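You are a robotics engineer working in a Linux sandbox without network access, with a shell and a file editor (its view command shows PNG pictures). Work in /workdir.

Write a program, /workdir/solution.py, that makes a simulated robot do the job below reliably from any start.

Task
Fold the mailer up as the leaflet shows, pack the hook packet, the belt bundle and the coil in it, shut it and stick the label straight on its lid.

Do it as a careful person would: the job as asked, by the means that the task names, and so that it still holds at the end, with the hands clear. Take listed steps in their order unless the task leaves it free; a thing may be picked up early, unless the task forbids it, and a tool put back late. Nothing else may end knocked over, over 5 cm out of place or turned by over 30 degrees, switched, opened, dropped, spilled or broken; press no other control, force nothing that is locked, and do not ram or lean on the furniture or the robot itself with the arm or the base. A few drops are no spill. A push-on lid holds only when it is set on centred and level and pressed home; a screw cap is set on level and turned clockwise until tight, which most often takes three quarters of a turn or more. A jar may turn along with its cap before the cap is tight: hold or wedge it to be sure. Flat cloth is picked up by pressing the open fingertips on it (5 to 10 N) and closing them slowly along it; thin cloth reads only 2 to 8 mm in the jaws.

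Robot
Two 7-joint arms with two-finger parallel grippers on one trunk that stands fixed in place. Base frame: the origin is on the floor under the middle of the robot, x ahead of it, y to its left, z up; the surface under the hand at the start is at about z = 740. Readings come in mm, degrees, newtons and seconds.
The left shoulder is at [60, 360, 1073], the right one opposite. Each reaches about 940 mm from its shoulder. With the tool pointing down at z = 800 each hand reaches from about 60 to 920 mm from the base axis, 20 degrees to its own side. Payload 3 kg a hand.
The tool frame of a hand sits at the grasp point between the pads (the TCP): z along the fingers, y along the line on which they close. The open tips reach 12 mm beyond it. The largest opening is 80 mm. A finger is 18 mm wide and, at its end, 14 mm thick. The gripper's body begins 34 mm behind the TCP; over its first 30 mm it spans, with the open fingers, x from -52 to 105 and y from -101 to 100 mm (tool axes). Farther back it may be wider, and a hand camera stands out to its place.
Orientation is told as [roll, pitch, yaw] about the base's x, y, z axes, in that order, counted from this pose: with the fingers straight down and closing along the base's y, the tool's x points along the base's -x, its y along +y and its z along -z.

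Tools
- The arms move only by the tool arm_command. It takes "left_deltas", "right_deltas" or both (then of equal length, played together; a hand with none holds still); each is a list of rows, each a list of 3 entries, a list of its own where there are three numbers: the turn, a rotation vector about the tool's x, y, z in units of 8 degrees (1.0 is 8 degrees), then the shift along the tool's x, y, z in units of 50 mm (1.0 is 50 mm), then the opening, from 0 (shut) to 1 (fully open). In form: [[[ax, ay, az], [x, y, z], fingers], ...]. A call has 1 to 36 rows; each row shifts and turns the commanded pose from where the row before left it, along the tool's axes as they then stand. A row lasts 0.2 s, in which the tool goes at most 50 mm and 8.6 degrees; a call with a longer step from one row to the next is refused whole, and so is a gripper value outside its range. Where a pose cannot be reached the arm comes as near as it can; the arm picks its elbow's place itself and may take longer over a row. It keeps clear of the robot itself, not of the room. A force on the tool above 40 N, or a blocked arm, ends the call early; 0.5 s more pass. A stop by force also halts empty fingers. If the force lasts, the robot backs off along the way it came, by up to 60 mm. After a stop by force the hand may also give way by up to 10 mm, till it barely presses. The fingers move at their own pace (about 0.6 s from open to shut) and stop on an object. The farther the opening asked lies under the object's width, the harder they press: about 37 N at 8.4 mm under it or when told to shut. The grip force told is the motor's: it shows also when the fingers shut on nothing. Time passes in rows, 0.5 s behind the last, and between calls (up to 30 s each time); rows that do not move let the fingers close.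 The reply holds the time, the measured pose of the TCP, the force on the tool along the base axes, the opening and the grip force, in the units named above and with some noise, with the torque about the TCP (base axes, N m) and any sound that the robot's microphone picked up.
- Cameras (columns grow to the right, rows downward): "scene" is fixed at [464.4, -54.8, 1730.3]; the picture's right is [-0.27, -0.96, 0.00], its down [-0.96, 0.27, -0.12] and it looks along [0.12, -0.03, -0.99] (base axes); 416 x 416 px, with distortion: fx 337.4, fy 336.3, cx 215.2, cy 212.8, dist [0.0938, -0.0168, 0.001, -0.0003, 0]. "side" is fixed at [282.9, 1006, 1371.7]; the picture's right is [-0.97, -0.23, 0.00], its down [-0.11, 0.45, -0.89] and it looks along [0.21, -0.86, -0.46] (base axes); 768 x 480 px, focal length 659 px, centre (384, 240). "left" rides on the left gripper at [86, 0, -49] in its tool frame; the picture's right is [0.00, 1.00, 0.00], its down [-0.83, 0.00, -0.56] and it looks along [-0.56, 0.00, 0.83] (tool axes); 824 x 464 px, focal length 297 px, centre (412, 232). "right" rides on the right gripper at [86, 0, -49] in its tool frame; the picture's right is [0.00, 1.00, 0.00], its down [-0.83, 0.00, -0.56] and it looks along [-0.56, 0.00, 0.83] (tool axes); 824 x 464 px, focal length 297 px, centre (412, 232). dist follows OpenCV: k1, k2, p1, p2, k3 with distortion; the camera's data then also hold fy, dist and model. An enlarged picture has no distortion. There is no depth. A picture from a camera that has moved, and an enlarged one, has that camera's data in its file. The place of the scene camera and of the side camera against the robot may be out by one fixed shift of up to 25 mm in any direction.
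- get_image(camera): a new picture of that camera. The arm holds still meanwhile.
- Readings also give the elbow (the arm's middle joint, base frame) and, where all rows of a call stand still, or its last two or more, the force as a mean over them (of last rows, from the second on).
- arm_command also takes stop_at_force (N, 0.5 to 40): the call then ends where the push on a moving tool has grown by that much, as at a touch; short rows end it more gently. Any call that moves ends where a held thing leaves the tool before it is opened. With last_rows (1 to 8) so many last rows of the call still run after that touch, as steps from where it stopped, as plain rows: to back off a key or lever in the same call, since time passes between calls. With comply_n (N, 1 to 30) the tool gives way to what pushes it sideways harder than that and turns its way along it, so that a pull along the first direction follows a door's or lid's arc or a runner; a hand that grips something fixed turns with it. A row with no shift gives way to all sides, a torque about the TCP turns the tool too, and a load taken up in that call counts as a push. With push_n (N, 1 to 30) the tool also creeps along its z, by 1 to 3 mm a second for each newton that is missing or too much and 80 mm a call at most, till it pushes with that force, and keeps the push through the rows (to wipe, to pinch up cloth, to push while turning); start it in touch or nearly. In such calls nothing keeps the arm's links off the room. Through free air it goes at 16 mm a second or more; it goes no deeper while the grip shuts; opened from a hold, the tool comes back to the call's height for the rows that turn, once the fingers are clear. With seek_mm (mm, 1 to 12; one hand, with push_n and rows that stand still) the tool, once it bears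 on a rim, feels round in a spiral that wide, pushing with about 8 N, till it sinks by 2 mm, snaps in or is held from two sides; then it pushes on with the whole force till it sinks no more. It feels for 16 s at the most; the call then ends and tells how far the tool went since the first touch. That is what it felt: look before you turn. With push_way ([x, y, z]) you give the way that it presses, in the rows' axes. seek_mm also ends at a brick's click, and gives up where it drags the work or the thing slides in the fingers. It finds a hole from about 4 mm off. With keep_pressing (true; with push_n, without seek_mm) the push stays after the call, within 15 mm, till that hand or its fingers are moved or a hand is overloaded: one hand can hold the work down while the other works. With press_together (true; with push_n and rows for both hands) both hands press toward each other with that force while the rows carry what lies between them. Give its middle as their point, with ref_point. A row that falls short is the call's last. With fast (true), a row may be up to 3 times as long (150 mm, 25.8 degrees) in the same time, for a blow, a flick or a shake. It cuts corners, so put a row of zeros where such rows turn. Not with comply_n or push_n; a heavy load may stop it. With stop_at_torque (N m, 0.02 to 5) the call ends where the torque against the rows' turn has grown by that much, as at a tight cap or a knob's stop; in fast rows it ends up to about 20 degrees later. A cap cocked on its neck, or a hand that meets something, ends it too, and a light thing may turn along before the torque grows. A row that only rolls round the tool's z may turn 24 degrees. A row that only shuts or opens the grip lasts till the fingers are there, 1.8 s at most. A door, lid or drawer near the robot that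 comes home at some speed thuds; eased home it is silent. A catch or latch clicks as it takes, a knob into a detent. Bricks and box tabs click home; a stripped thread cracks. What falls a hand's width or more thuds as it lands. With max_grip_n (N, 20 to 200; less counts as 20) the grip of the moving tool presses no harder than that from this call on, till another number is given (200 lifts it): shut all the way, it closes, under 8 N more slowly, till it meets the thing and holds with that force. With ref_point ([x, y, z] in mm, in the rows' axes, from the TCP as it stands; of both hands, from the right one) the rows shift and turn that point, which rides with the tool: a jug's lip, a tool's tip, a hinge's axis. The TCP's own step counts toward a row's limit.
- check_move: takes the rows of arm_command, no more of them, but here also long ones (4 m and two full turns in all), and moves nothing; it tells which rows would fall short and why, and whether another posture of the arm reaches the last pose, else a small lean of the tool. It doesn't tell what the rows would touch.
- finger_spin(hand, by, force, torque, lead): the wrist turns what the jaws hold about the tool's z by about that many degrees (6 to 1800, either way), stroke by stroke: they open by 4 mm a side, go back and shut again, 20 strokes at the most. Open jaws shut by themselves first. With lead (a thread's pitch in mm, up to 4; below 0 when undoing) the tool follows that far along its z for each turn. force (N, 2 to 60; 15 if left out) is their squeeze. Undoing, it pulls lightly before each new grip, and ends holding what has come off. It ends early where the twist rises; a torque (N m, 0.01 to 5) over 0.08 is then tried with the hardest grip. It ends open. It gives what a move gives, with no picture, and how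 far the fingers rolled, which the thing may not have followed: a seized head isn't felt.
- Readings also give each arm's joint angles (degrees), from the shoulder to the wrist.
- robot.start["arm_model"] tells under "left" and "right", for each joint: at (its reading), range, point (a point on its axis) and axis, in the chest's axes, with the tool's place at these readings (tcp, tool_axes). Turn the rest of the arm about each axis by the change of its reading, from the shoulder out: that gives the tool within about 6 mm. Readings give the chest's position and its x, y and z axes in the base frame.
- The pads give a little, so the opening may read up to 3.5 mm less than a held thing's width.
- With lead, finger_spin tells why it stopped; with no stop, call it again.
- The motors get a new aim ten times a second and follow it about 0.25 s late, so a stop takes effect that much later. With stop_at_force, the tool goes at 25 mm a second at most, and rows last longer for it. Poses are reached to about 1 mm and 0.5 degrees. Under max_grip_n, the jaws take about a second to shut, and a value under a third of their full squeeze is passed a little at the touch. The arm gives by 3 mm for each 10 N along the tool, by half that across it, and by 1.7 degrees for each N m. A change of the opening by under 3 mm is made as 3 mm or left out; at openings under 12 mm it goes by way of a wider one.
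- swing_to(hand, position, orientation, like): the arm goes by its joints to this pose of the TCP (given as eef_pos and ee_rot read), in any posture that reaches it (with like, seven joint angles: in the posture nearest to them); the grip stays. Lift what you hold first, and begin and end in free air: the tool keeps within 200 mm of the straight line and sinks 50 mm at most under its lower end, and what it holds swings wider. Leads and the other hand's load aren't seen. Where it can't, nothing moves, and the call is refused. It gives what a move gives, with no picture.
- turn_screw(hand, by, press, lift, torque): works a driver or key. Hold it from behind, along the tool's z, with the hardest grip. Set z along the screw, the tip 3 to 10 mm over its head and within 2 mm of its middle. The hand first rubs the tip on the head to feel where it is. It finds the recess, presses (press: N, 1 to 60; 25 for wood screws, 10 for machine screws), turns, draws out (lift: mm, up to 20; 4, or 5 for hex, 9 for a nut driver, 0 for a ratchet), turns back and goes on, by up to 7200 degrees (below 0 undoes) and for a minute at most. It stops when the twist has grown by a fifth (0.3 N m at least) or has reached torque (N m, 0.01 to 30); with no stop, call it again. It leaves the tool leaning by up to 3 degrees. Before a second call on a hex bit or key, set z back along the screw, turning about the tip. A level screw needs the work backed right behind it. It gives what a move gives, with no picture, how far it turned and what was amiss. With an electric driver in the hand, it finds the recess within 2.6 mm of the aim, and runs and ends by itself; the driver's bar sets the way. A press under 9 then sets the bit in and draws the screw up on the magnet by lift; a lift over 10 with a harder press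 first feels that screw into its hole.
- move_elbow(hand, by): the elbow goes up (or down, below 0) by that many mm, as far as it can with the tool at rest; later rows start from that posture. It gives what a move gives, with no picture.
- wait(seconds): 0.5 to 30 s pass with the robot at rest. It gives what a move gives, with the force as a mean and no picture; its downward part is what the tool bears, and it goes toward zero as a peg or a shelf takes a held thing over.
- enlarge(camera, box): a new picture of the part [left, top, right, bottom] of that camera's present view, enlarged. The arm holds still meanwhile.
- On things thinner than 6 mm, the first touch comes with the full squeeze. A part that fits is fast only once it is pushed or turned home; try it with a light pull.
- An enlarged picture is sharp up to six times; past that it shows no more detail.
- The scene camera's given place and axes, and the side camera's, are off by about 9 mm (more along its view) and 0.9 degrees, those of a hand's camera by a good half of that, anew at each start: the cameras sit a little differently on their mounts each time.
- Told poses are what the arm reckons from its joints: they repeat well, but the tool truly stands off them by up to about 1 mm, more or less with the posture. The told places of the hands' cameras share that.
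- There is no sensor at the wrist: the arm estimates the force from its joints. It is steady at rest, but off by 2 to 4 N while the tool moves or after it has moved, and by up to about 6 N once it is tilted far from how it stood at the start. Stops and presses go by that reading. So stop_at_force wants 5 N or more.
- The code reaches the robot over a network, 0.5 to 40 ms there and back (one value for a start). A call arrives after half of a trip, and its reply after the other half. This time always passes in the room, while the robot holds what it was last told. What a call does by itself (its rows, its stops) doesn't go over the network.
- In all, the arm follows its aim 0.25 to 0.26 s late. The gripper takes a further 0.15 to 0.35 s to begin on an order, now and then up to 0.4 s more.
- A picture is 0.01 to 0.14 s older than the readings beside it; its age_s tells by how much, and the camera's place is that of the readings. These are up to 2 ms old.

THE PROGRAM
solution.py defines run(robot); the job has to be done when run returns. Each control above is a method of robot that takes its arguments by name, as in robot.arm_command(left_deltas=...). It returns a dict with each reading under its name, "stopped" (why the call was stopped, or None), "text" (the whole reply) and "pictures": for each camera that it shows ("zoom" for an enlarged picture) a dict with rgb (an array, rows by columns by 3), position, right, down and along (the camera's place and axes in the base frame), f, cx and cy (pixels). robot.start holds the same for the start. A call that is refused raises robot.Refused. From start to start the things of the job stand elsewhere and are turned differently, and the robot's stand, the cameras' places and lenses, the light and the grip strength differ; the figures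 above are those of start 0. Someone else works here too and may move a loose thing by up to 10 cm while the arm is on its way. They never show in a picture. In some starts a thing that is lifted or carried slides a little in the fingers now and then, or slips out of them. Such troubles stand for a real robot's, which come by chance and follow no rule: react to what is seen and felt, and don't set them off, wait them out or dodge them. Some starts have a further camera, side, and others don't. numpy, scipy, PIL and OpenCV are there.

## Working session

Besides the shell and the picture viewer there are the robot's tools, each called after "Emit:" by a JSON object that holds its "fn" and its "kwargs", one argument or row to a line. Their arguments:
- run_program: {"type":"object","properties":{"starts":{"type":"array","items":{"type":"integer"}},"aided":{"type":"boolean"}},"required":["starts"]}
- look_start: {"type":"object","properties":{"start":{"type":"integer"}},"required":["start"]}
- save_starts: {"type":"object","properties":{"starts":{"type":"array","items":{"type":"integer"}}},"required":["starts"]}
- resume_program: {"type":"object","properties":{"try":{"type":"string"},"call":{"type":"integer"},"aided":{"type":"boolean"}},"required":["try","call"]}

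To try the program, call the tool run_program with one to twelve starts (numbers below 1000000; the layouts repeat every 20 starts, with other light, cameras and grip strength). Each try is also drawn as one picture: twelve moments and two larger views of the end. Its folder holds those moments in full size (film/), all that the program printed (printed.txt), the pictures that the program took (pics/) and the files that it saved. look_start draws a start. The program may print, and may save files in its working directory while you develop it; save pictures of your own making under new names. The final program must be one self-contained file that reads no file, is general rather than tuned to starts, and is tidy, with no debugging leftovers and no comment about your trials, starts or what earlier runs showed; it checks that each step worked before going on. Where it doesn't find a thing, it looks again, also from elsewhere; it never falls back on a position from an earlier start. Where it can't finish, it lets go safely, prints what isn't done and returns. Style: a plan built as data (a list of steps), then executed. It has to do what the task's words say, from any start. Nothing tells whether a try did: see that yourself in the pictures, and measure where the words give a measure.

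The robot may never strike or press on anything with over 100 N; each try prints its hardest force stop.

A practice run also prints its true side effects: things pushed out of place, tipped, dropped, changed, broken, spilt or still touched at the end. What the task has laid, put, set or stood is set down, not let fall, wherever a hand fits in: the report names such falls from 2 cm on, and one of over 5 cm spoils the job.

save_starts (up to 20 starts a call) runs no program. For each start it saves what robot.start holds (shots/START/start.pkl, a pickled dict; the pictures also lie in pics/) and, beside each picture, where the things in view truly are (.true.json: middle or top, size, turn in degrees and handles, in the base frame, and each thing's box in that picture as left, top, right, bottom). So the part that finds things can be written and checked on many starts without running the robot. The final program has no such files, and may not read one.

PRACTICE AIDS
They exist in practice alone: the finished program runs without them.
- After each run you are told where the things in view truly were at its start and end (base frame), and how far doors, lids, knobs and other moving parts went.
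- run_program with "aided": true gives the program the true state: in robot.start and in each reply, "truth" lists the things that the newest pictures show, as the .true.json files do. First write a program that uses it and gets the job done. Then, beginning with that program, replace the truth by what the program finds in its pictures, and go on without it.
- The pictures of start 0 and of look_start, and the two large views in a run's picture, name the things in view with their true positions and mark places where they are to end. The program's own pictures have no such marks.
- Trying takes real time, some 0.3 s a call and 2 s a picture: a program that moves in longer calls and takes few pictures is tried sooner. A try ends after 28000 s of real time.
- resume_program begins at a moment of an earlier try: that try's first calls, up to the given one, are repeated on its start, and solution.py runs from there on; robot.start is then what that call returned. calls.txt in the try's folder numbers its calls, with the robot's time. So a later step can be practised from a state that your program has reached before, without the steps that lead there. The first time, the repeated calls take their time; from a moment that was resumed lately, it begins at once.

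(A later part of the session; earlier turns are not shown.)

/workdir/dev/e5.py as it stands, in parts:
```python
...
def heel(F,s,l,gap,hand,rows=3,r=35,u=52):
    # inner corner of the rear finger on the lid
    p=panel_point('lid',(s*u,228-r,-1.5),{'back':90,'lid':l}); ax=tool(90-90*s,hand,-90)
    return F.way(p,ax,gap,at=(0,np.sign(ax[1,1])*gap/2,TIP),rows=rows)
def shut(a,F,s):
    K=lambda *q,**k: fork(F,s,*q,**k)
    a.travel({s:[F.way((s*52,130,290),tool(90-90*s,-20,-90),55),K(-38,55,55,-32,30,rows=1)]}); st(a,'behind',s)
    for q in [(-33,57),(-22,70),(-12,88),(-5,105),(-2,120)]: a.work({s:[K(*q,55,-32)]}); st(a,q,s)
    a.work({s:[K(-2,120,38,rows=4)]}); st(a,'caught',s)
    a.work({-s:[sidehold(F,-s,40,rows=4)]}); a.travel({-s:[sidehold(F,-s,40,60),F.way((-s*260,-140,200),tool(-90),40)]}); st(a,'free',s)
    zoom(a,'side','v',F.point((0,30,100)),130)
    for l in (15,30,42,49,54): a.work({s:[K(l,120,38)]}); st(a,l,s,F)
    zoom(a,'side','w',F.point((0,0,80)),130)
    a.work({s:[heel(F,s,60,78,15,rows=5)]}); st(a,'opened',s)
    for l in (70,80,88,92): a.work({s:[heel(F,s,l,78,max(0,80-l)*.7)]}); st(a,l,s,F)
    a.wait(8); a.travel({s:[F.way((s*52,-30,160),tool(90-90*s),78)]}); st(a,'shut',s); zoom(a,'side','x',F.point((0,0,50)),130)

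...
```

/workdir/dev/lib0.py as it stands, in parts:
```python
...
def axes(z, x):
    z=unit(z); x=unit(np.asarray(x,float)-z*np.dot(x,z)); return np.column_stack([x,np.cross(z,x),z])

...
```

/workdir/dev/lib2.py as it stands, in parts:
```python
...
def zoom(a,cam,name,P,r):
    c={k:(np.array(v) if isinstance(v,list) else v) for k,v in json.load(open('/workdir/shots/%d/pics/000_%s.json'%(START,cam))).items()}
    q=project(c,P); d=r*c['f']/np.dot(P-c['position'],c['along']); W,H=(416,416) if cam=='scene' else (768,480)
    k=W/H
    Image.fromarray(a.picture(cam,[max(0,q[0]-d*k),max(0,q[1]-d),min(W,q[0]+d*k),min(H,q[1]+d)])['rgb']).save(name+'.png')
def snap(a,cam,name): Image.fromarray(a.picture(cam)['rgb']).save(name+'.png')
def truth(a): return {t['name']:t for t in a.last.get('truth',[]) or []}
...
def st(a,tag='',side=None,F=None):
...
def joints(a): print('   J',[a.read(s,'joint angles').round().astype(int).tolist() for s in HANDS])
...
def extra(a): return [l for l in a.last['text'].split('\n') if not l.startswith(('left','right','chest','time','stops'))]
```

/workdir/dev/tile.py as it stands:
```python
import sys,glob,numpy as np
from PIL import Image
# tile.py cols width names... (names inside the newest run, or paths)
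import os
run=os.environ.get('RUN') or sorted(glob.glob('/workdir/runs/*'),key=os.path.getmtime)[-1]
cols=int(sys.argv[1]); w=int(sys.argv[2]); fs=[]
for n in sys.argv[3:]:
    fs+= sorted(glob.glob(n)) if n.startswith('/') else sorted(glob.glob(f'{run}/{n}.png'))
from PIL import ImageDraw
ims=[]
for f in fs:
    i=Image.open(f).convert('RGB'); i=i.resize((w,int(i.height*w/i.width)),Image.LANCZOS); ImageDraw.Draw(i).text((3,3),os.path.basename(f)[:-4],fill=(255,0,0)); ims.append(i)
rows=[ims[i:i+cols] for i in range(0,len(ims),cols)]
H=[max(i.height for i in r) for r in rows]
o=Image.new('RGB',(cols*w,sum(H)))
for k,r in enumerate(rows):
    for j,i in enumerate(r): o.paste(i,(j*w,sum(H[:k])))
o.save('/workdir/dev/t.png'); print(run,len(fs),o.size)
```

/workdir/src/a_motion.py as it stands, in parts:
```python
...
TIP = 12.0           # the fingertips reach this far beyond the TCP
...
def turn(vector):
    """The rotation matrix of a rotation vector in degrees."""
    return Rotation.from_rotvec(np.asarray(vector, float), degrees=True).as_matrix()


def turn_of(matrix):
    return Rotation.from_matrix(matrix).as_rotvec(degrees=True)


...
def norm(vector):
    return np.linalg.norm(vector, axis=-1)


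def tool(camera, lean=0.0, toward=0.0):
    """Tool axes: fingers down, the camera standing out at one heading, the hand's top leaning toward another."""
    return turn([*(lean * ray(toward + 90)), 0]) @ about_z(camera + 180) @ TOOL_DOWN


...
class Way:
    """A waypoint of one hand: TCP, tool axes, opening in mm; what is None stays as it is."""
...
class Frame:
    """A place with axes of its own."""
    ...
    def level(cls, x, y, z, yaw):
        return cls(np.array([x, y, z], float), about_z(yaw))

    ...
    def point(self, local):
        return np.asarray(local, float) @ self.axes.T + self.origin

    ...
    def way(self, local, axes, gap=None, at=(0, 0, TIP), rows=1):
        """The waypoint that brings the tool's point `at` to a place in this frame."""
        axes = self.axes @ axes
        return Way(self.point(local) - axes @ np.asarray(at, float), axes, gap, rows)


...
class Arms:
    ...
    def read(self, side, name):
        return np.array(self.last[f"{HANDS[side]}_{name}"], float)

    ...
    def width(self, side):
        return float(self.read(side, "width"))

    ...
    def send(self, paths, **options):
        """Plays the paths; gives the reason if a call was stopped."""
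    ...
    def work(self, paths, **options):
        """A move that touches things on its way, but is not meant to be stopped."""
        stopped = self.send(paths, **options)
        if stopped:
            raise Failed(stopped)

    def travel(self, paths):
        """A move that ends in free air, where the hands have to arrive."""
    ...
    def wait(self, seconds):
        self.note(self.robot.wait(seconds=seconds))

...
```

```bash
cd /workdir && cat dev/lib2.py dev/e2.py dev/e3.py dev/e4.py; cat dev/mk.sh dev/off.sh
```

```text
import json
from PIL import Image
START=0; QUIET=True
L,R=-1,1
def project(c,P):
    P=np.asarray(P,float)-c['position']; z=P@c['along']; x=P@c['right']/z; y=P@c['down']/z
    if 'dist' in c:
        k1,k2,p1,p2,k3=c['dist']; r=x*x+y*y; k=1+k1*r+k2*r*r+k3*r**3
        x,y=x*k+2*p1*x*y+p2*(r+2*x*x), y*k+p1*(r+2*y*y)+2*p2*x*y
    return np.stack([c['cx']+c['f']*x,c['cy']+c.get('fy',c['f'])*y],-1)
def zoom(a,cam,name,P,r):
    c={k:(np.array(v) if isinstance(v,list) else v) for k,v in json.load(open('/workdir/shots/%d/pics/000_%s.json'%(START,cam))).items()}
    q=project(c,P); d=r*c['f']/np.dot(P-c['position'],c['along']); W,H=(416,416) if cam=='scene' else (768,480)
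    k=W/H
    Image.fromarray(a.picture(cam,[max(0,q[0]-d*k),max(0,q[1]-d),min(W,q[0]+d*k),min(H,q[1]+d)])['rgb']).save(name+'.png')
def snap(a,cam,name): Image.fromarray(a.picture(cam)['rgb']).save(name+'.png')
def truth(a): return {t['name']:t for t in a.last.get('truth',[]) or []}
def trueF(a):
    T=truth(a); m=T['mailer']; yaw=m['yaw']
    ys=[heading(t['axis']) for n,t in T.items() if 'axis' in t and n.split()[-2:] in (['outer','wall'],['front','wall'],['back','wall'])]
    if ys: yaw=yaw+np.mean([np.clip(wrap(y-yaw,90),-.5,.5) for y in ys])
    return Frame.level(m['centre'][0],m['centre'][1],740.4,yaw)
def st(a,tag='',side=None,F=None):
    T=truth(a); m=T.get('mailer',{}); o='%5.1f %s'%(a.last['time'],tag)
    for s in ([] if side is None else [side] if side else [L,R]):
        o+=' F%s w%.1f'%(np.round(a.read(s,'contact_force')).astype(int).tolist(),a.width(s))
        if F: o+=' tip%s err%s'%(F.local(a.tip(s)).round(1).tolist(),(F.local(a.pose(s)[0])-F.local(a.aim[s][0])).round(1).tolist())
    for n,t in T.items():
        if n.endswith('back ear') and abs(t['now'])<8 and 'mailer back wall' not in T and m and not m.get('tilt',0)>1:
            q=about_z(m['yaw']).T@(np.array(t['centre'])-m['centre']); o+=' BW~%.0f'%heading([q[1]-54,t['centre'][2]-741.9]); break
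    snd=[l for l in a.last['text'].split('\n') if 'ound' in l or 'icrophone' in l or 'heard' in l or 'click' in l]
    print(o,'>',[int(x) for x in m.get('centre',[])],m.get('yaw'),m.get('tilt') or '',' '.join('%s=%.0f'%(''.join(w[0] for w in n.split()[1:]) if n!='mailer lid' else 'lid',t['now']) for n,t in sorted(T.items()) if 'now' in t and abs(t['now'])>1.5 and not (QUIET and abs(t['now']-90)<6 and 'lid' not in n and 'flap' not in n)),*snd)
def hold(a,s,F,pt,T,g,n=28):
    a.travel({s:[F.way((*pt,110),T,g),F.way((*pt,7),T)]}); a.work({s:[F.way((*pt,-3),T,rows=3)]}); a.press(s,n)
def run(robot):
    try: exp(Arms(robot))
    except Failed as f: print('FAILED',f)

def check(a,paths):
    rows=a.poses(paths); aim=dict(a.aim); d={}
    for side in rows:
        d[HANDS[side]+'_deltas']=l=[]; rr=rows[side]; k=max(1,-(-len(rr)//34))
        for p,ax,g in rr[k-1::k]+[rr[-1]]:
            b,ba=aim[side]; l.append([(turn_of(ba.T@ax)/8).tolist(),(ba.T@(p-b)/50).tolist(),g/80]); aim[side]=(p,ax)
    print('CHECK',a.robot.check_move(**d)['text'][:500])
def joints(a): print('   J',[a.read(s,'joint angles').round().astype(int).tolist() for s in HANDS])
def hzoom(a,s,name,P,r):
    p,ax=a.pose(s); c=dict(position=p+ax@[86,0,-49],right=ax@[0,1,0],down=ax@[-.83,0,-.56],along=ax@[-.56,0,.83],f=297,cx=412,cy=232)
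    q=project(c,P); d=r*297/np.dot(P-c['position'],c['along']); k=824/464
    pic=a.picture(HANDS[s],[max(0,q[0]-d*k),max(0,q[1]-d),min(824,q[0]+d*k),min(464,q[1]+d)]); Image.fromarray(pic['rgb']).save(name+'.png')
    import pickle; pickle.dump(pic,open(name+'.pkl','wb'))
def extra(a): return [l for l in a.last['text'].split('\n') if not l.startswith(('left','right','chest','time','stops'))]
def prise(a,F):
    stop=lambda d,z: F.way((-106,222+d,z),tool(-90,6,-90),0,at=(9,0,TIP))
    def P(first,second,rows=1):
        (x1,z1),(x2,z2)=first,second
        axes=about_z(-np.degrees(np.arctan((x2-x1)/44)))@about_y(-np.degrees(np.arctan((z2-z1)/44)))@tool(-90)
        return F.way((0,-122+(x1+x2)/2,(z1+z2)/2),axes,30,at=(-9,0,TIP),rows=rows)
    def arc(t,push,rows=3):
        x,z=176*(1-np.cos(np.radians(t)))+push,176*np.sin(np.radians(t))-15
        return P((x-8,z),(x,z),rows)
    a.travel({R:[P((-9,110),(-17,110))],L:[stop(8,110)]})
    a.travel({R:[P((-7,4),(-15,4))],L:[stop(8,4)]}); joints(a)
    a.work({R:[P((-5,-.3),(-13,-.3),5)],L:[stop(6,-1)]})
    a.work({R:[P((3,-.3),(-5,-.3),5)],L:[stop(-3,-1)]}); st(a,'touch',0,F)
    for q in [P((4,21),(-4,21),3),P((4,21),(-4,6),2),P((4.5,21),(4.5,6),2),P((-4,21),(4.5,6),2)]:
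        a.work({R:[q]}); st(a,'step',R,F)
    for t in (12,20,30,40,50,60,70,78):
        a.work({R:[arc(t,np.interp(t,[12,30,60],[4,5,3]))]}); st(a,t,0,F)
    a.wait(7); st(a,'held',0,F); joints(a)
    for t in (65,55,47,40): a.work({R:[arc(t,0)]}); st(a,t,R,F)
    a.travel({R:[arc(40,-40),P((0,200),(0,200))],L:[stop(8,5),stop(8,130)]}); st(a,'rest')
    zoom(a,'side','a',F.point((0,60,60)),200)
def frontwall(a,F):
    A=lambda G,t,gap,back=0,rows=1: G.way(*pinch('front',(40,-106),90,0,{'front':t}),gap,at=(0,0,TIP+back),rows=rows)
    a.travel({L:[F.way((-260,100,200),tool(-110),60)],R:[F.way((50,-80,200),tool(0),60)]})
    a.travel({R:[A(F,42,60,80)]}); a.travel({R:[A(F,42,60)]})
    a.work({R:[A(F,42,20,rows=3),A(F,42,0,rows=5)]}); st(a,'pinch',R)
    D=Frame(F.origin-[0,0,2],F.axes)
    for ts in ((60,75,90),(105,118),(128,)): a.work({R:[A(D,t,0,rows=3) for t in ts]}); st(a,ts[-1],R,F)
    a.wait(9); a.work({R:[A(F,t,0,rows=2) for t in (110,95,80)]}); st(a,'80',R,F)
def backwall(a,F):
    A=lambda G,t,gap,back=0,rows=1: G.way(*pinch('front',(40,-106),90,0,{'front':t}),gap,at=(0,0,TIP+back),rows=rows)
    def B(G,b,l,w,gap,back=0,rows=1,bias=0):
        p,ax=pinch(('wing',L),(-129,185),-25,-115,{'back':b,'lid':l,('wing',L):w})
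        return G.way(p-bias*np.array([0,*ray(b)]),ax,gap,at=(0,0,TIP+back),rows=rows)
    G=F.turned(about_y(12),np.array([175,0,0])); H=Frame(G.origin-[0,0,8],G.axes)
    a.travel({R:[A(G,80,0,rows=6)],L:[B(H,0,0,20,80,90)]}); st(a,'rolled',R,F)
    a.travel({L:[B(H,0,0,20,80)]}); a.work({L:[B(H,0,0,20,20,rows=3),B(H,0,0,20,0,rows=5)]}); st(a,'pinch',0,F)
    P=F.turned(about_x(18),np.array([0,-54,0]))
    a.work({L:[B(P,0,0,25,0,rows=8)],R:[A(P,80,0)]}); st(a,'pitched',0,F)
    a.work({R:[A(P,80,40,rows=4)]}); a.travel({R:[A(P,80,40,60),F.way((215,0,110),tool(0),66),F.way((215,0,50),tool(0),66)]})
    a.work({R:[F.way((215,0,6),tool(0),66,rows=8)],L:[B(Frame(F.point((0,4,0)),F.axes),30,0,25,0,rows=8)]}); st(a,'down',0,F)
    a.work({R:[F.way((215,0,-3),tool(0),rows=4)]}); a.press(R,28); st(a,'held',0,F)
    bias=1
    for qs in ([(45,0,12),(60,-3,0),(75,-3,0),(90,-12,0)],[(110,-30,0)],[(122,-42,0)],[(131,-51,0)],[(137,-56,0)],[(139,-58,0)]):
        a.work({L:[B(F,*q,0,rows=3,bias=bias) for q in qs]}); b=qs[-1][0]
        e=(F.local(a.pose(L)[0])-F.local(a.aim[L][0]))@np.array([0,*ray(b)])-1
        if b<=90: bias-=e
        else: F=Frame(F.point((0,np.clip(e/ray(b)[0],-6,6),0)),F.axes)
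        st(a,(b,round(float(e),1),int(F.origin[0])),L)
    zoom(a,'side','b',F.point((0,30,80)),200)
    a.wait(10)
    a.work({L:[B(F,*q,0,rows=2) for q in [(120,-50,0),(100,-40,0),(84,-30,0)]]})
    a.work({L:[B(F,84,-30,0,30,rows=4)]}); a.travel({L:[B(F,84,-30,0,30,60),F.way((-230,-20,220),tool(180),60)]}); 
    a.travel({R:[F.way((215,0,40),tool(0),66),F.way((230,-50,200),tool(-90),0)]}); st(a,'free')
def holder(F,s,t=90,gap=0,back=0,rows=1,lean=15,u=70):
    # hand s pinches the front wall near its own end
    c=90-90*s
    return F.way(*pinch('front',(s*u,-102),90+s*lean,c+s*lean,{'front':t}),gap,at=(0,0,TIP+back),rows=rows)
def ear(F,s,e,phi,wall,rows=2,out=0,up=0,back=0):
    # e=-1 front, +1 back
    lean=np.interp(phi,[-25,0,45,110],[38,33,20,5]) if e>0 else 0
    axes=about_y(s*np.interp(phi,[60,120],[0,4]))@tool(-90,lean,-90)
    z=np.interp(phi,[30,110],[40,35]) if e>0 else 36
    r=np.interp(phi,[0,60,90,120],[37,33,35,31]); cx=np.interp(phi,[75,105],[9,-9])
    p=panel_point(('back ear' if e>0 else 'front ear',s),(s*(100+r),e*(54+z),-1.5),{'front':wall,'back':wall,('back ear',s):phi,('front ear',s):phi})
    centre=p+axes[:,1]*np.sign(axes[0,1])*s*14+axes[:,0]*(-e*cx)+[s*out,0,up]
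    return F.way(centre,axes,0,at=(0,0,TIP+back),rows=rows)
def oneear(a,F,s,e):
    wall=90 if e<0 else 79
    E=lambda phi,**k: ear(F,s,e,phi,wall,**k)
    p0=-16 if e<0 else 15; a.travel({s:[E(p0,out=30,up=70),E(p0,out=25)]}); a.work({s:[E(p0)]}); st(a,'in',s)
    for ps in ((30,60,80,100),(120,140,158 if e<0 else 154)):
        a.work({s:[E(p) for p in ps]}); st(a,'ear%d'%ps[-1],s)
    a.wait(6)
    a.travel({s:[E(p,rows=1) for p in (130,105)]+[E(105,out=45)]}); st(a,'rest',s)
def lead(F,s,u,z,lean,gap,rows=2):
    # place of the inner finger's leading corner
    axes=about_y(s*lean)@tool(-90)
    return F.way((s*u,-3,z),axes,gap,at=(0,-s*np.sign(axes[0,1])*(gap/2+14),TIP),rows=rows)
def sidewall(a,F,s):
    D=Frame(F.origin-[0,0,8],F.axes); G=F.turned(about_y(-s*12),np.array([-s*155,0,0]))
    P=lambda *q,**k: lead(F,s,*q,**k)
    a.travel({s:[P(270,130,20,70)]}); a.work({-s:[holder(G,-s,rows=6)]}); st(a,'rolled',-s)
    a.travel({s:[P(262,60,20,70)]}); a.work({s:[P(231,60,20,70,rows=3)]}); st(a,'under',s)
    a.work({s:[P(211,63,20,70)],-s:[holder(D,-s,rows=8)]}); st(a,'back',0)
    for qs in ([(188,88,18),(158,106,13)],[(125,116,8),(98,118,4)],[(72,110,0),(54,90,0),(48,70,0)],[(48,55,0)]):
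        a.work({s:[P(*q,70,rows=3) for q in qs]}); st(a,qs[-1],s)
def hook(F,s,u,v,gap,z=20,rows=1):
    return F.way((s*u,v-gap/2,z),tool(90+90*s,50,90-90*s),gap,rows=rows)
def hookear(a,F,s):
    H=lambda *q,**k: hook(F,s,*q,**k)
    a.travel({s:[H(200,95,70,110),H(185,95,70,40),H(133,95,70)]}); joints(a)
    a.work({s:[H(133,56,70,rows=3),H(127,38,50,rows=3),H(116,24,30,rows=3),Way(rows=5)]}); st(a,'hooked',s)
    a.travel({s:[H(135,45,30),H(185,45,30,60),H(200,30,30,120)]}); st(a,'let go')
def nudge(a,F,s):
    H=lambda *q,**k: hook(F,s,*q,**k)
    a.travel({s:[H(200,20,70,170),H(200,135,70,110),H(139,135,70,103)]})
    a.work({s:[H(139,90,70,103,rows=3),H(139,62,70,103,rows=4)]}); st(a,'nudge',s)
    a.travel({s:[H(139,110,70,103),H(200,110,70,120),H(200,20,70,170)]}); st(a,'nudged',s)
def squeeze(a,F,s):
    P=lambda *q,**k: lead(F,s,*q,**k)
    for u,z,g in [(48,42,55),(56,33,42),(70,29,24),(81,29,9.6),(81,25,9.6),(81,22,9.6),(81,20,9.6)]:
        for _ in range(3):
            r=a.send({s:[P(u,z,0,g,rows=3),Way(rows=2)]})
            if not r: break
            print(r[:70])
        st(a,(u,z,g),s)
    a.work({s:[P(70,22,0,30,rows=4)]}); st(a,'open',s); a.travel({s:[P(70,140,0,30),P(200,160,0,30)]}); st(a,'off',s)
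def sidego(a,s,tag,w,**k):
    r=a.send({s:[w,Way(rows=2)]},**k); T=truth(a); g=[T['mailer %s '%HANDS[s]+n]['now'] for n in ('outer wall','wall top','inner wall') if 'mailer %s '%HANDS[s]+n in T]
    foot=np.round([103+69*np.cos(np.radians(g[0]))+7*np.cos(np.radians(g[0]+g[1]))+71*np.cos(np.radians(sum(g))),1.5+69*np.sin(np.radians(g[0]))+7*np.sin(np.radians(g[0]+g[1]))+70*np.sin(np.radians(sum(g)))],1) if len(g)==3 else None
    print(tag,(r or '')[:30],a.read(s,'contact_force').round().astype(int).tolist(),a.width(s),a.read(s,'gripper_force'),g,foot,T['mailer']['centre'][1],extra(a) or '')
def lock(a,F,s):
    P=lambda *q,**k: lead(F,s,*q,**k)
    Q=lambda z,g,rows=3: F.way((s*99.7,-3,z),tool(-90),g,rows=rows)
    go=lambda *q,**k: sidego(a,s,*q,**k)
    go('55',P(48,42,0,55,rows=3)); go('42',P(56,33,0,42,rows=3)); go('24',P(70,29,0,24,rows=3))
    a.work({-s:[holder(F,-s,u=70,gap=20,rows=4)]})
    go('close',Q(31,7,5))
    for z in (20,13): go(z,Q(z,7,5))
    go('open',Q(13,20)); a.travel({s:[Q(100,20)]}); st(a,'locked',s)
def grabfront(a,F,s,u=70):
    D=Frame(F.origin-[0,0,8],F.axes)
    a.travel({s:[holder(F,s,gap=40,back=90,u=u),holder(F,s,gap=40,u=u)]}); a.work({s:[holder(F,s,gap=0,u=u,rows=6),holder(D,s,u=u,rows=4)]}); st(a,'holding',s)
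#!/bin/bash
# usage: mk.sh lib...  (experiment on stdin)
cd /workdir; cat "$@" - > solution.py; python3 -c "import ast;ast.parse(open('solution.py').read())"
#!/bin/bash
cd /workdir; cat src/a_motion.py src/b_model.py dev/coll.py "$@" - > /tmp/off.py; python3 /tmp/off.py
```

View /workdir/dev/leaf.png

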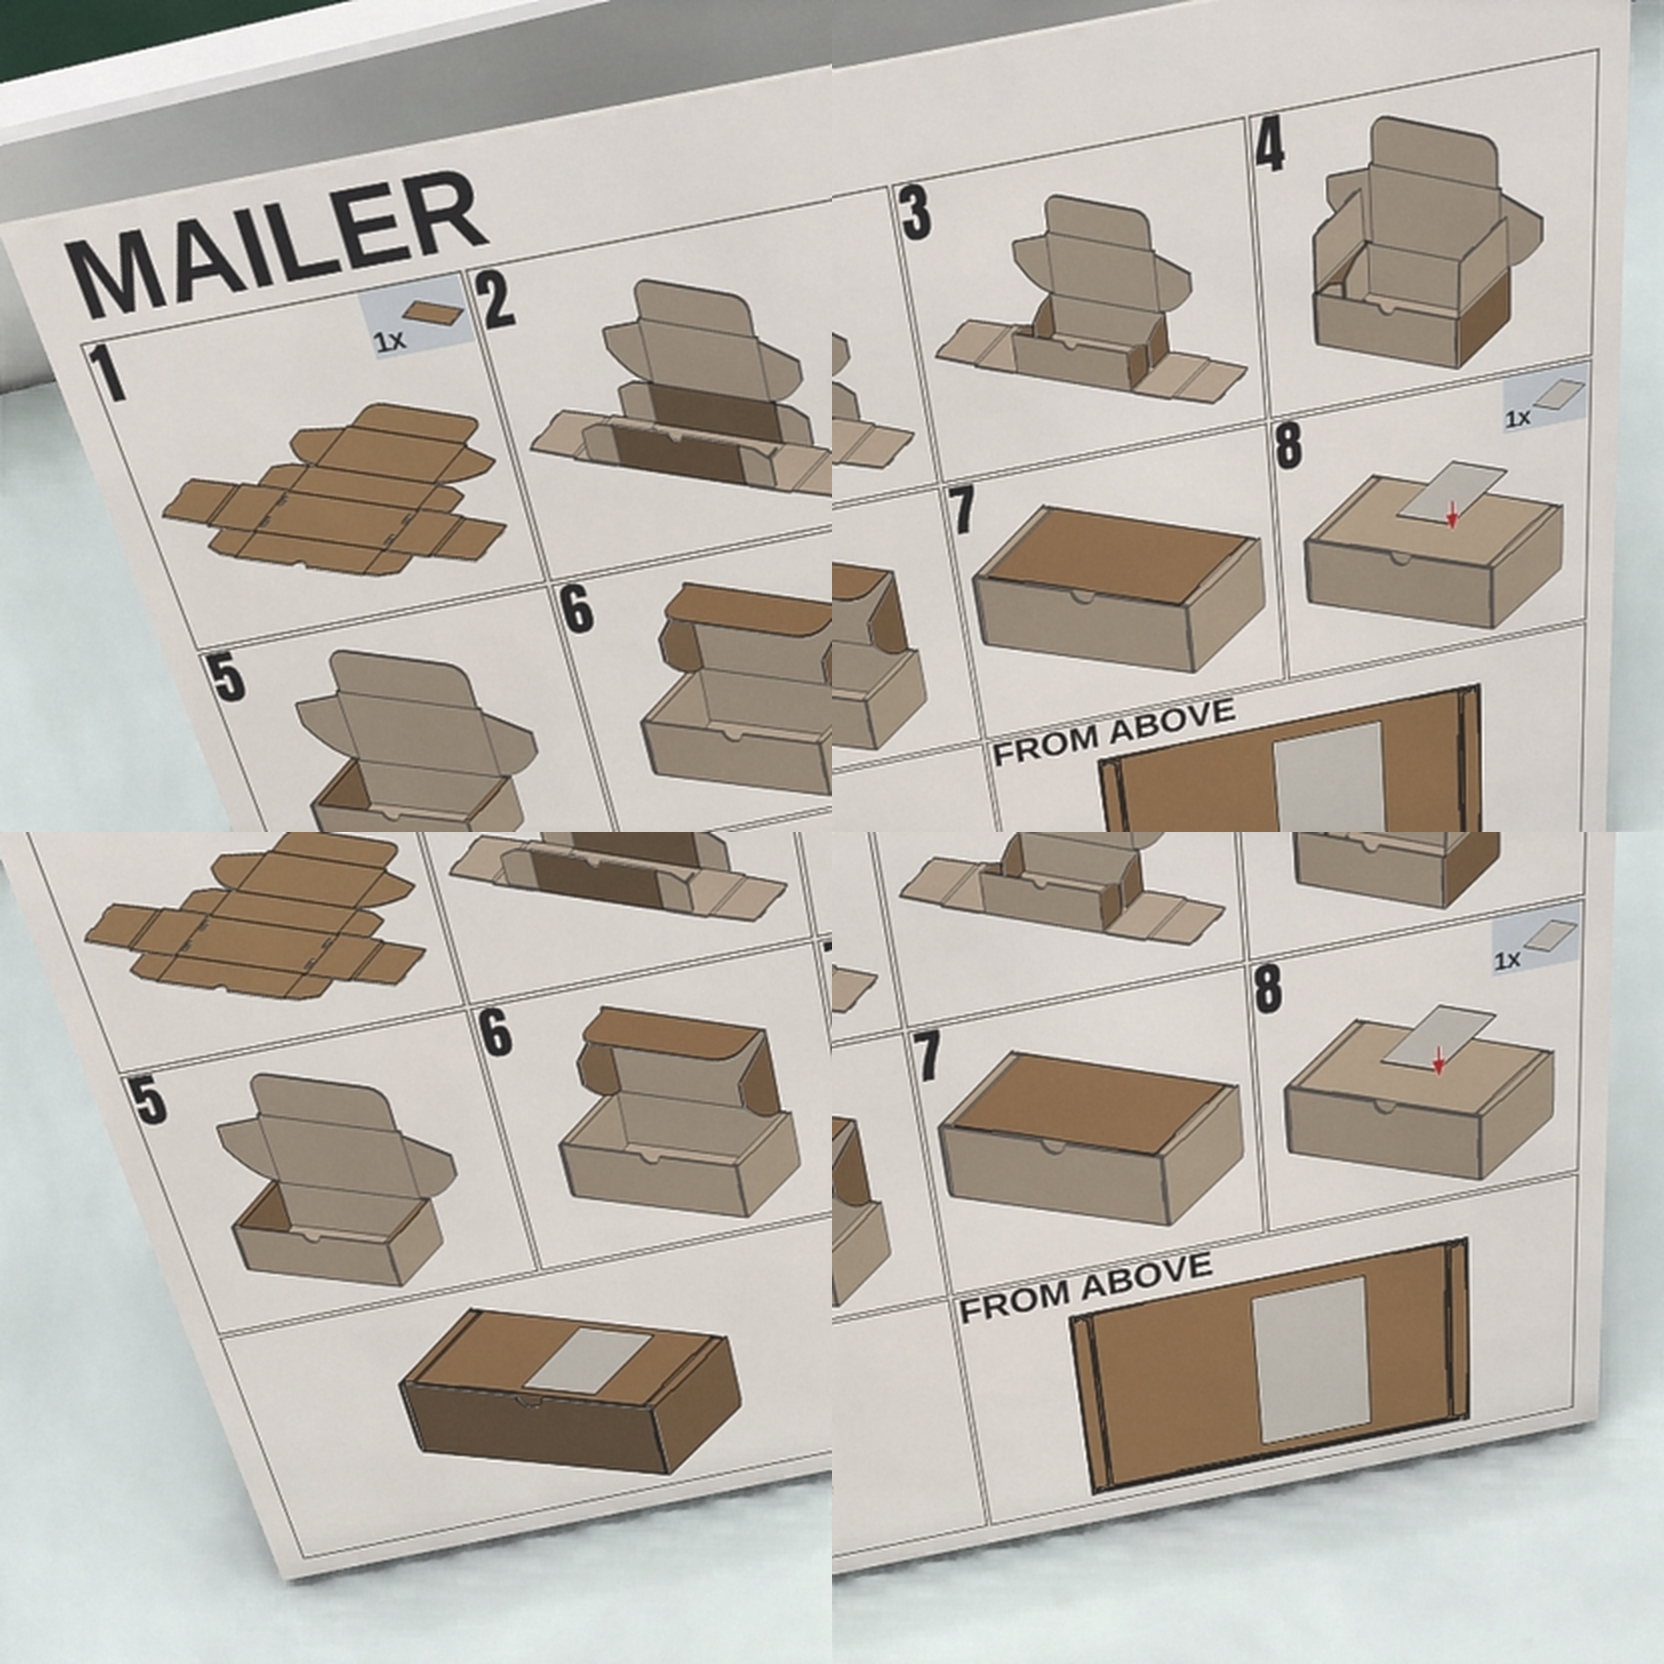

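```bash
cd /workdir && python3 - <<'E'
s=open('dev/e5.py').read()
a=s.index("    for l in (15,30,42,49,54): a.work"); b=s.index("HOME={")
s=s[:a]+'''    for l in (15,30,42,49,54,60,66): a.work({s:[K(l,120,38)]}); st(a,l,s,F)
    a.work({s:[heel(F,s,66,48,24,rows=4)]}); a.work({s:[heel(F,s,69,78,8,rows=4)]}); st(a,'opened',s)
    for l in (78,86,92,95): a.work({s:[heel(F,s,l,78,0)]}); st(a,l,s,F)
    a.wait(10); a.travel({s:[F.way((s*52,-55,160),tool(90-90*s),78)]}); st(a,'shut',s)

'''+s[b:]
open('dev/e5.py','w').write(s)
E
dev/mk.sh src/a_motion.py src/b_model.py dev/lib2.py <<'E'
def lab(a,tag):
    t=truth(a).get('label'); print('%.1f'%a.last['time'],tag,a.read(R,'contact_force').round(1).tolist(),a.width(R),t and {k:v for k,v in t.items() if k not in('name','box')},extra(a))
def exp(a):
    T=Frame.level(618,-351,815,-90); A=tool(0,50,-90); lab(a,'start'); print(truth(a).get('label feeder'))
    a.travel({R:[T.way((0,-100,150),tool(0),30),T.way((0,-30,0),A,at=(0,0,TIP+50))]}); joints(a); lab(a,'before'); snap(a,'right','a')
    a.travel({R:[T.way((0,-30,0),A)]}); joints(a); zoom(a,'side','b',T.point((0,-20,0)),60)
    a.work({R:[Way(gap=0,rows=5)]}); lab(a,'pinched'); zoom(a,'side','c',T.point((0,-20,0)),60)
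    for k,q in enumerate([(-29,8),(-27,20),(-27,40),(-35,65),(-50,100)]):
        r=a.send({R:[T.way((0,*q),A,rows=4)]}); lab(a,(q,r))
        if k in (1,3,4): zoom(a,'side','d%d'%k,T.point((0,-10,q[1]/2)),70)
    snap(a,'right','e')
E
grep " 562.3" runs/067_start0/calls.txt; ls shots/0/pics; python3 -c "
import pickle;d=pickle.load(open('shots/0/start.pkl','rb'));import json;print(json.dumps(d['arm_model']['right']))"
```

```text
252 562.3 s wait
253 562.3 s enlarge
000_left.json
000_left.png
000_left.true.json
000_right.json
000_right.png
000_right.true.json
000_scene.json
000_scene.png
000_scene.true.json
000_side.json
000_side.png
000_side.true.json
{"at": [10.24, -14.9, 9.33, 139.62, 2.82, 55.07, 17.97], "range": [[-164.0, 164.0], [-99.0, 99.0], [-164.0, 164.0], [6.0, 174.0], [-164.0, 164.0], [-33.0, 179.0], [-209.0, 119.0]], "point": [[60.0, -360.0, 0.0], [60.0, -360.0, 0.0], [-20.0, -374.4, 305.4], [55.1, -347.3, 326.3], [399.0, -233.8, 174.4], [399.0, -233.8, 174.4], [483.0, -207.2, 67.5]], "axis": [[0.0, 0.0, 1.0], [-0.1777, 0.9841, 0.0], [-0.2531, -0.0457, 0.9664], [-0.3296, 0.9432, -0.0417], [0.7821, 0.248, -0.5717], [-0.3033, 0.9529, -0.0014], [0.0015, -0.001, -1.0]], "slides": [false, false, false, false, false, false, false], "tcp": [483.2, -207.3, -32.5], "tool_axes": [[-1.0, 0.0055, -0.0015], [0.0055, 1.0, -0.001], [0.0015, -0.001, -1.0]]}
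```

Emit:
{"fn": "resume_program", "kwargs": {
  "try": "runs/067_start0",
  "call": 254,
  "aided": true
}}

```text
start 0: the program ran to its end; ended at 586 s after 15 calls; force stops 0; side effects: sample label is still touched; picture: runs/068_start0/film.png
truly, at the start (base frame, mm): mailer middle [458.0, -29.0, 741.0], turned -102.0 degrees; hook packet middle [670.0, 162.0, 748.0], turned -180.0 degrees; mailer inside top [462.0, -30.0, 743.0], turned -102.0 degrees; belt bundle middle [433.0, 276.0, 748.0], turned 98.0 degrees; coil middle [629.0, 254.0, 748.0], turned -105.0 degrees; label middle [618.0, -351.0, 815.0], turned -90.0 degrees; mailer left inner wall middle [501.0, 179.0, 741.0], turned to 0.0 degrees (shut 90.0, open 0.0); mailer right back ear middle [518.0, -168.0, 741.0], turned to 0.0 degrees (shut 90.0, open 0.0); mailer right wall top middle [422.0, -202.0, 741.0], turned to 0.0 degrees (shut 90.0, open 0.0); mailer right outer wall middle [430.0, -164.0, 741.0], turned to -0.0 degrees (shut 90.0, open 0.0); mailer left wall top middle [494.0, 143.0, 741.0], turned to 0.0 degrees (shut 90.0, open 0.0); mailer right inner wall middle [414.0, -238.0, 741.0], turned to 0.0 degrees (shut 90.0, open 0.0); mailer right lid wing middle [605.0, -180.0, 741.0], turned to 0.0 degrees (shut 90.0, open 0.0); mailer left outer wall middle [486.0, 106.0, 741.0], turned to -0.0 degrees (shut 90.0, open 0.0); mailer right front ear middle [347.0, -133.0, 741.0], turned to -0.0 degrees (shut 90.0, open 0.0); mailer left front ear middle [398.0, 110.0, 741.0], turned to -0.0 degrees (shut 90.0, open 0.0)
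truly, at the end (base frame, mm): mailer middle [472.0, 2.0, 741.0], turned -92.0 degrees; hook packet middle [471.0, 2.0, 751.0], turned -1.0 degrees; belt bundle middle [471.0, -52.0, 751.0], turned 100.0 degrees; coil middle [475.0, 59.0, 751.0], turned -18.0 degrees; label middle [592.0, -350.0, 891.0], turned -89.0 degrees; label feeder middle [656.0, -352.0, 777.0], turned -90.0 degrees; mailer left wall top middle [475.0, 102.0, 810.0], turned to 93.6 degrees (shut 90.0, open 0.0); mailer left front ear middle [445.0, 103.0, 775.0], turned to 89.5 degrees (shut 90.0, open 0.0); mailer left outer wall middle [475.0, 106.0, 776.0], turned to 89.6 degrees (shut 90.0, open 0.0); mailer left inner wall middle [475.0, 99.0, 776.0], turned to 85.8 degrees (shut 90.0, open 0.0); mailer left lid wing middle [477.0, 93.0, 783.0], turned to 92.5 degrees (shut 90.0, open 0.0); mailer right wall top middle [469.0, -98.0, 811.0], turned to 88.9 degrees (shut 90.0, open 0.0); mailer right outer wall middle [469.0, -101.0, 776.0], turned to 89.6 degrees (shut 90.0, open 0.0); mailer right inner wall middle [469.0, -94.0, 777.0], turned to 90.5 degrees (shut 90.0, open 0.0); mailer right lid wing middle [471.0, -88.0, 783.0], turned to 93.2 degrees (shut 90.0, open 0.0); mailer front wall middle [418.0, 4.0, 776.0], turned to 89.3 degrees (shut 90.0, open 0.0)
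truly, parts that move: mailer left inner wall turns from 90 (shut) to 0 (open) degrees: 0 at the start, 0 to 85.8 on the way, 85.8 at the end; mailer right back ear turns from 90 (shut) to 0 (open) degrees: 0 at the start, 0 to 0 on the way, 0 at the end; mailer right wall top turns from 90 (shut) to 0 (open) degrees: 0 at the start, 0 to 89 on the way, 88.9 at the end; mailer right outer wall turns from 90 (shut) to 0 (open) degrees: -0 at the start, -0 to 89.6 on the way, 89.6 at the end; mailer left wall top turns from 90 (shut) to 0 (open) degrees: 0 at the start, 0 to 93.7 on the way, 93.6 at the end; mailer right inner wall turns from 90 (shut) to 0 (open) degrees: 0 at the start, 0 to 90.5 on the way, 90.5 at the end; mailer right lid wing turns from 90 (shut) to 0 (open) degrees: 0 at the start, 0 to 93.3 on the way, 93.2 at the end; mailer left outer wall turns from 90 (shut) to 0 (open) degrees: -0 at the start, -0 to 89.6 on the way, 89.6 at the end
566.1 start [0.1, 1.4, -1.4] 77.5 {'centre': [618.0, -351.0, 815.0], 'size': [60.0, 90.0, 0.0], 'yaw': -90.0, 'tilt': 0, 'foot_top_z': [814.0, 816.0]} []
{'name': 'label feeder', 'centre': [656.0, -352.0, 777.0], 'size': [120.0, 118.0, 75.0], 'yaw': -90.0, 'tilt': 0, 'foot_top_z': [740.0, 815.0]}
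   J [[13, -38, 8, 173, 7, 45, 15], [93, 60, -73, 149, 154, 40, -188]]
573.4 before [-1.9, 2.1, 0.7] 29.4 {'centre': [618.0, -351.0, 815.0], 'size': [60.0, 90.0, 0.0], 'yaw': -90.0, 'tilt': 0, 'foot_top_z': [814.0, 816.0]} []
   J [[13, -38, 8, 173, 7, 45, 15], [87, 68, -67, 141, 156, 42, -184]]
577.4 pinched [-3.8, 2.4, 21.2] 1.6 {'centre': [621.0, -352.0, 823.0], 'size': [60.0, 90.0, 0.0], 'yaw': -90.0, 'tilt': 2, 'foot_top_z': [815.0, 831.0]} []
579.2 ((-29, 8), None) [-1.0, 0.4, 6.9] 0.2 {'centre': [622.0, -352.0, 825.0], 'size': [60.0, 90.0, 0.0], 'yaw': -90.0, 'tilt': 1, 'foot_top_z': [815.0, 834.0]} []
580.5 ((-27, 20), None) [-0.6, 3.2, -1.6] 0.2 {'centre': [623.0, -350.0, 829.0], 'size': [60.0, 90.0, 0.0], 'yaw': -89.0, 'tilt': 16, 'foot_top_z': [815.0, 844.0]} []
582.3 ((-27, 40), None) [-2.6, 1.6, -1.3] 0.2 {'centre': [620.0, -350.0, 839.0], 'size': [60.0, 90.0, 0.0], 'yaw': -89.0, 'tilt': 32, 'foot_top_z': [815.0, 864.0]} []
583.6 ((-35, 65), None) [-1.3, 1.7, -2.0] 0.2 {'centre': [607.0, -350.0, 857.0], 'size': [60.0, 90.0, 0.0], 'yaw': -89.0, 'tilt': 46, 'foot_top_z': [826.0, 889.0]} []
585.4 ((-50, 100), None) [-0.7, 3.4, -0.6] 0.2 {'centre': [592.0, -350.0, 891.0], 'size': [60.0, 90.0, 0.0], 'yaw': -89.0, 'tilt': 46, 'foot_top_z': [859.0, 922.0]} []
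```

```bash
cd /workdir && python3 dev/tile.py 3 560 a b c d1 d4 e; cat runs/068_start0/calls.txt | tail -18
```

```text
/workdir/runs/068_start0 6 (1680, 700)
252 562.3 s wait
253 562.3 s enlarge
254 566.1 s arm_command
255 573.4 s arm_command
256 573.4 s get_image
257 575.0 s arm_command
258 575.1 s enlarge
259 577.4 s arm_command
260 577.4 s enlarge
261 579.2 s arm_command
262 580.5 s arm_command
263 580.5 s enlarge
264 582.3 s arm_command
265 583.6 s arm_command
266 583.6 s enlarge
267 585.4 s arm_command
268 585.4 s enlarge
269 585.8 s get_image
```

View /workdir/dev/t.png

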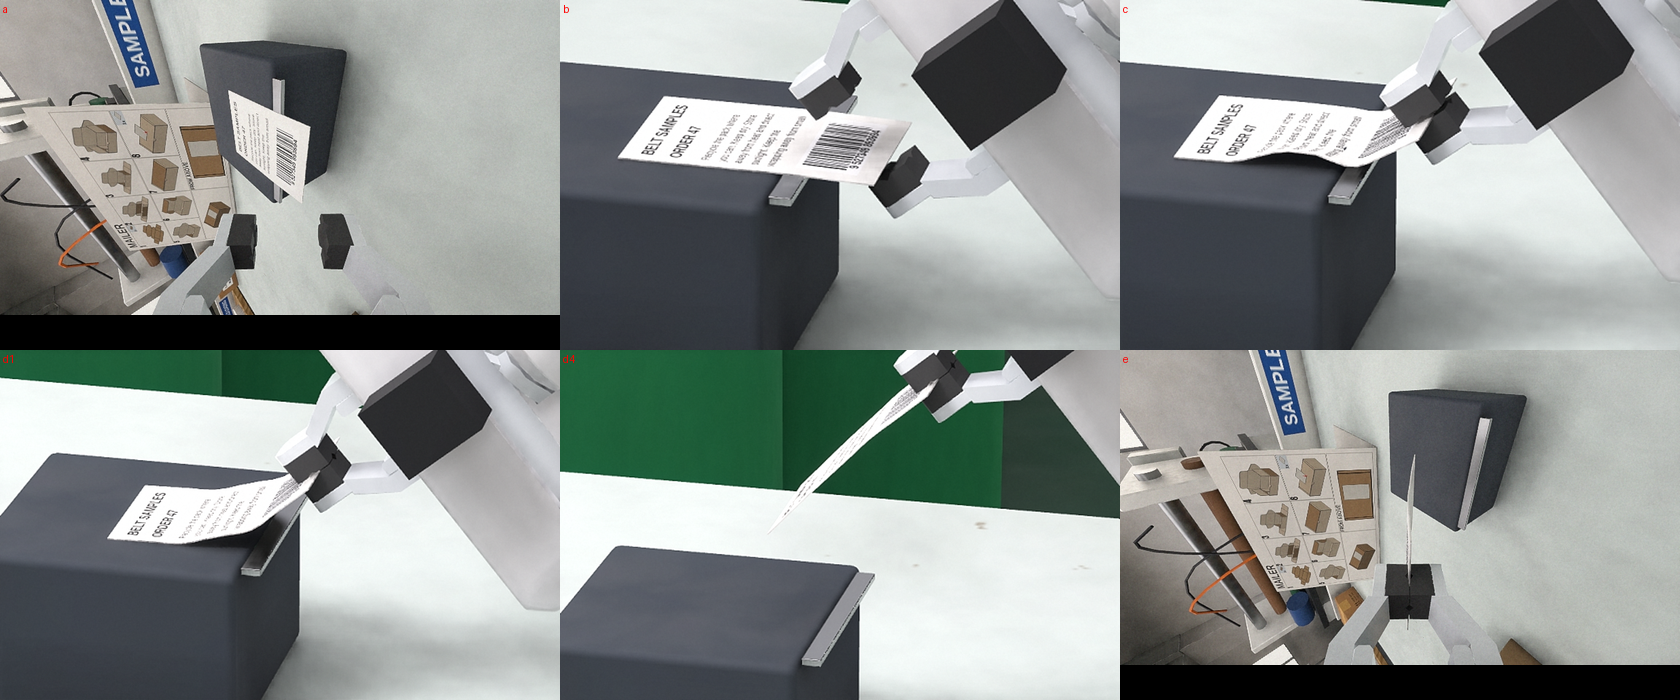

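```bash
cd /workdir
cat > dev/ik.py <<'E'
import pickle,json
def load(n):
    d=pickle.load(open('/workdir/shots/%d/start.pkl'%n,'rb')); T={}
    import glob
    for f in glob.glob('/workdir/shots/%d/pics/*.true.json'%n):
        j=json.load(open(f)); j=j if isinstance(j,list) else j.get('things',j)
        for t in j: T[t['name']]=t
    return d,T
def fk(m,q,chest,full=False):
    Rr=np.eye(3); t=np.zeros(3); P=[];A=[]
    for p,ax,d in zip(np.array(m['point']),np.array(m['axis']),np.array(q)-m['at']):
        P.append(Rr@p+t+chest); A.append(Rr@ax)
        r=turn(ax/norm(ax)*d); t=t+Rr@(p-r@p); Rr=Rr@r
    out=(Rr@m['tcp']+t+chest, Rr@np.array(m['tool_axes']).T)
    return out+(np.array(P),np.array(A)) if full else out
def ik(m,chest,w,q0,margin=4,it=60):
    lo,hi=np.array(m['range']).T; q=np.array(q0,float)
    for _ in range(it):
        p,ax,P,A=fk(m,q,chest,True); e=np.r_[w.point-p,np.radians(turn_of(w.axes@ax.T))*300]
        if norm(e)<.3: return q
        J=np.c_[np.cross(A,p-P),A*300].T; free=np.ones(7)
        for _ in range(2):
            Jf=J*free; d=np.degrees(Jf.T@np.linalg.solve(Jf@Jf.T+100*np.eye(6),e))
            free=free*~(((q<=lo+margin)&(d<0))|((q>=hi-margin)&(d>0)))
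        q=np.clip(q+d*min(1,20/abs(d).max()) if abs(d).max()>0 else q,lo+margin,hi-margin)
    return None
E
cat src/a_motion.py src/b_model.py dev/ik.py - > /tmp/o.py <<'E'
rng=np.random.default_rng(0)
for n in range(20):
    d,T=load(n); m=d['arm_model']['right']; chest=np.array(d['chest position'] if 'chest position' in d else d['chest_position']); l=T['label']
    F=Frame.level(*l['centre'],l['yaw']); o=''
    for lean in (10,20,30,40,50):
        w=F.way((0,-31,4),tool(0,lean,-90)); q=ik(m,chest,w,m['at']); tag='n'
        if q is None:
            lo,hi=np.array(m['range']).T; tag='-'
            for k in range(8):
                q=ik(m,chest,w,rng.uniform(lo,hi)*.6+.4*np.array(m['at']))
                if q is not None: tag='f'; break
        o+=' %d%s%s'%(lean,tag,'' if q is None or lean not in(30,40) else q.round().astype(int).tolist())
    print(n,l['centre'],l['yaw'],m['point'][0][:2],o)
E
python3 /tmp/o.py
```

```text
0 [618.0, -351.0, 815.0] -90.0 [60.0, -360.0]  10n 20n 30n[-20, 25, 13, 127, -133, 1, 33] 40n[-29, 24, 26, 130, -160, 13, 60] 50n
1 [628.0, -425.0, 815.0] -108.0 [60.0, -360.0]  10n 20n 30n[-2, 25, -11, 125, -123, -1, 41] 40n[-8, 23, 0, 128, -148, 12, 66] 50n
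2 [527.0, -330.0, 815.0] -123.0 [60.0, -360.0]  10n 20n 30n[15, 12, -12, 147, -100, 16, 45] 40n[16, 11, -7, 148, -113, 27, 61] 50n
3 [572.0, -390.0, 815.0] -60.0 [60.0, -360.0]  10n 20n 30n[-38, 27, 12, 139, -85, -20, -60] 40n[-55, 33, 28, 149, -50, -27, -103] 50n
4 [683.0, -401.0, 815.0] -91.0 [60.0, -360.0]  10n 20n 30n[1, 30, -13, 131, -46, -15, -50] 40f[42, 37, -41, 122, 135, 17, -205] 50n
5 [549.0, -457.0, 815.0] -66.0 [60.0, -360.0]  10n 20n 30n[-38, 26, 4, 140, -86, -24, -61] 40n[-61, 32, 24, 149, -58, -28, -98] 50n
6 [484.0, -450.0, 815.0] -63.0 [60.0, -360.0]  10n 20n 30n[-39, 21, -1, 152, -79, -28, -77] 40n[-77, 31, 32, 159, -58, -28, -110] 50n
7 [710.0, -361.0, 815.0] -85.0 [60.0, -360.0]  10n 20n 30n[-6, 32, -2, 126, -46, -11, -55] 40n[8, 36, -15, 131, -27, -29, -67] 50n
8 [393.0, -500.0, 815.0] -114.0 [60.0, -360.0]  10n 20n 30n[67, -10, -100, 160, -160, 13, 58] 40n[51, -31, -97, 169, -160, 31, 36] 50-
9 [460.0, -316.0, 815.0] -93.0 [60.0, -360.0]  10n 20n 30n[-3, 6, 6, 153, -156, 9, 72] 40n[-41, 5, 46, 159, -160, 24, 76] 50-
10 [561.0, -391.0, 815.0] -116.0 [60.0, -360.0]  10n 20n 30n[1, 16, -8, 140, -117, 8, 45] 40n[-4, 14, 1, 143, -133, 21, 63] 50n
11 [586.0, -205.0, 815.0] -79.0 [60.0, -360.0]  10n 20n 30n[4, 23, 5, 128, -134, 1, 42] 40n[4, 20, 10, 132, -160, 13, 70] 50n
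12 [487.0, -352.0, 815.0] -81.0 [60.0, -360.0]  10n 20n 30n[-65, 18, 54, 148, -160, 7, 44] 40n[-91, 37, 70, 155, -160, 23, 25] 50-
13 [577.0, -378.0, 815.0] -102.0 [60.0, -360.0]  10n 20n 30n[-6, 19, -1, 134, -138, 3, 52] 40n[-6, 16, 3, 138, -156, 16, 73] 50n
14 [431.0, -437.0, 815.0] -127.0 [60.0, -360.0]  10n 20n 30n[-17, 2, 4, 160, -129, 15, 60] 40n[-12, 1, 5, 163, -135, 27, 73] 50n
15 [587.0, -323.0, 815.0] -126.0 [60.0, -360.0]  10n 20n 30n[22, 18, -18, 138, -84, 14, 34] 40n[24, 18, -15, 138, -102, 24, 54] 50n
16 [498.0, -383.0, 815.0] -110.0 [60.0, -360.0]  10n 20n 30n[-2, 10, -4, 148, -138, 9, 61] 40n[2, 8, -4, 153, -148, 22, 75] 50n
17 [619.0, -325.0, 815.0] -67.0 [60.0, -360.0]  10n 20n 30n[-6, 27, -6, 138, -63, -22, -59] 40n[-59, 41, 50, 126, -159, 5, 21] 50n
18 [538.0, -451.0, 815.0] -99.0 [60.0, -360.0]  10n 20n 30n[-44, 18, 26, 138, -154, 4, 51] 40n[-75, 25, 55, 145, -160, 20, 48] 50n
19 [535.0, -510.0, 815.0] -81.0 [60.0, -360.0]  10n 20n 30n[-67, 24, 34, 155, -27, -18, -110] 40f[-127, 93, 67, 148, -125, 43, -69] 50f
```

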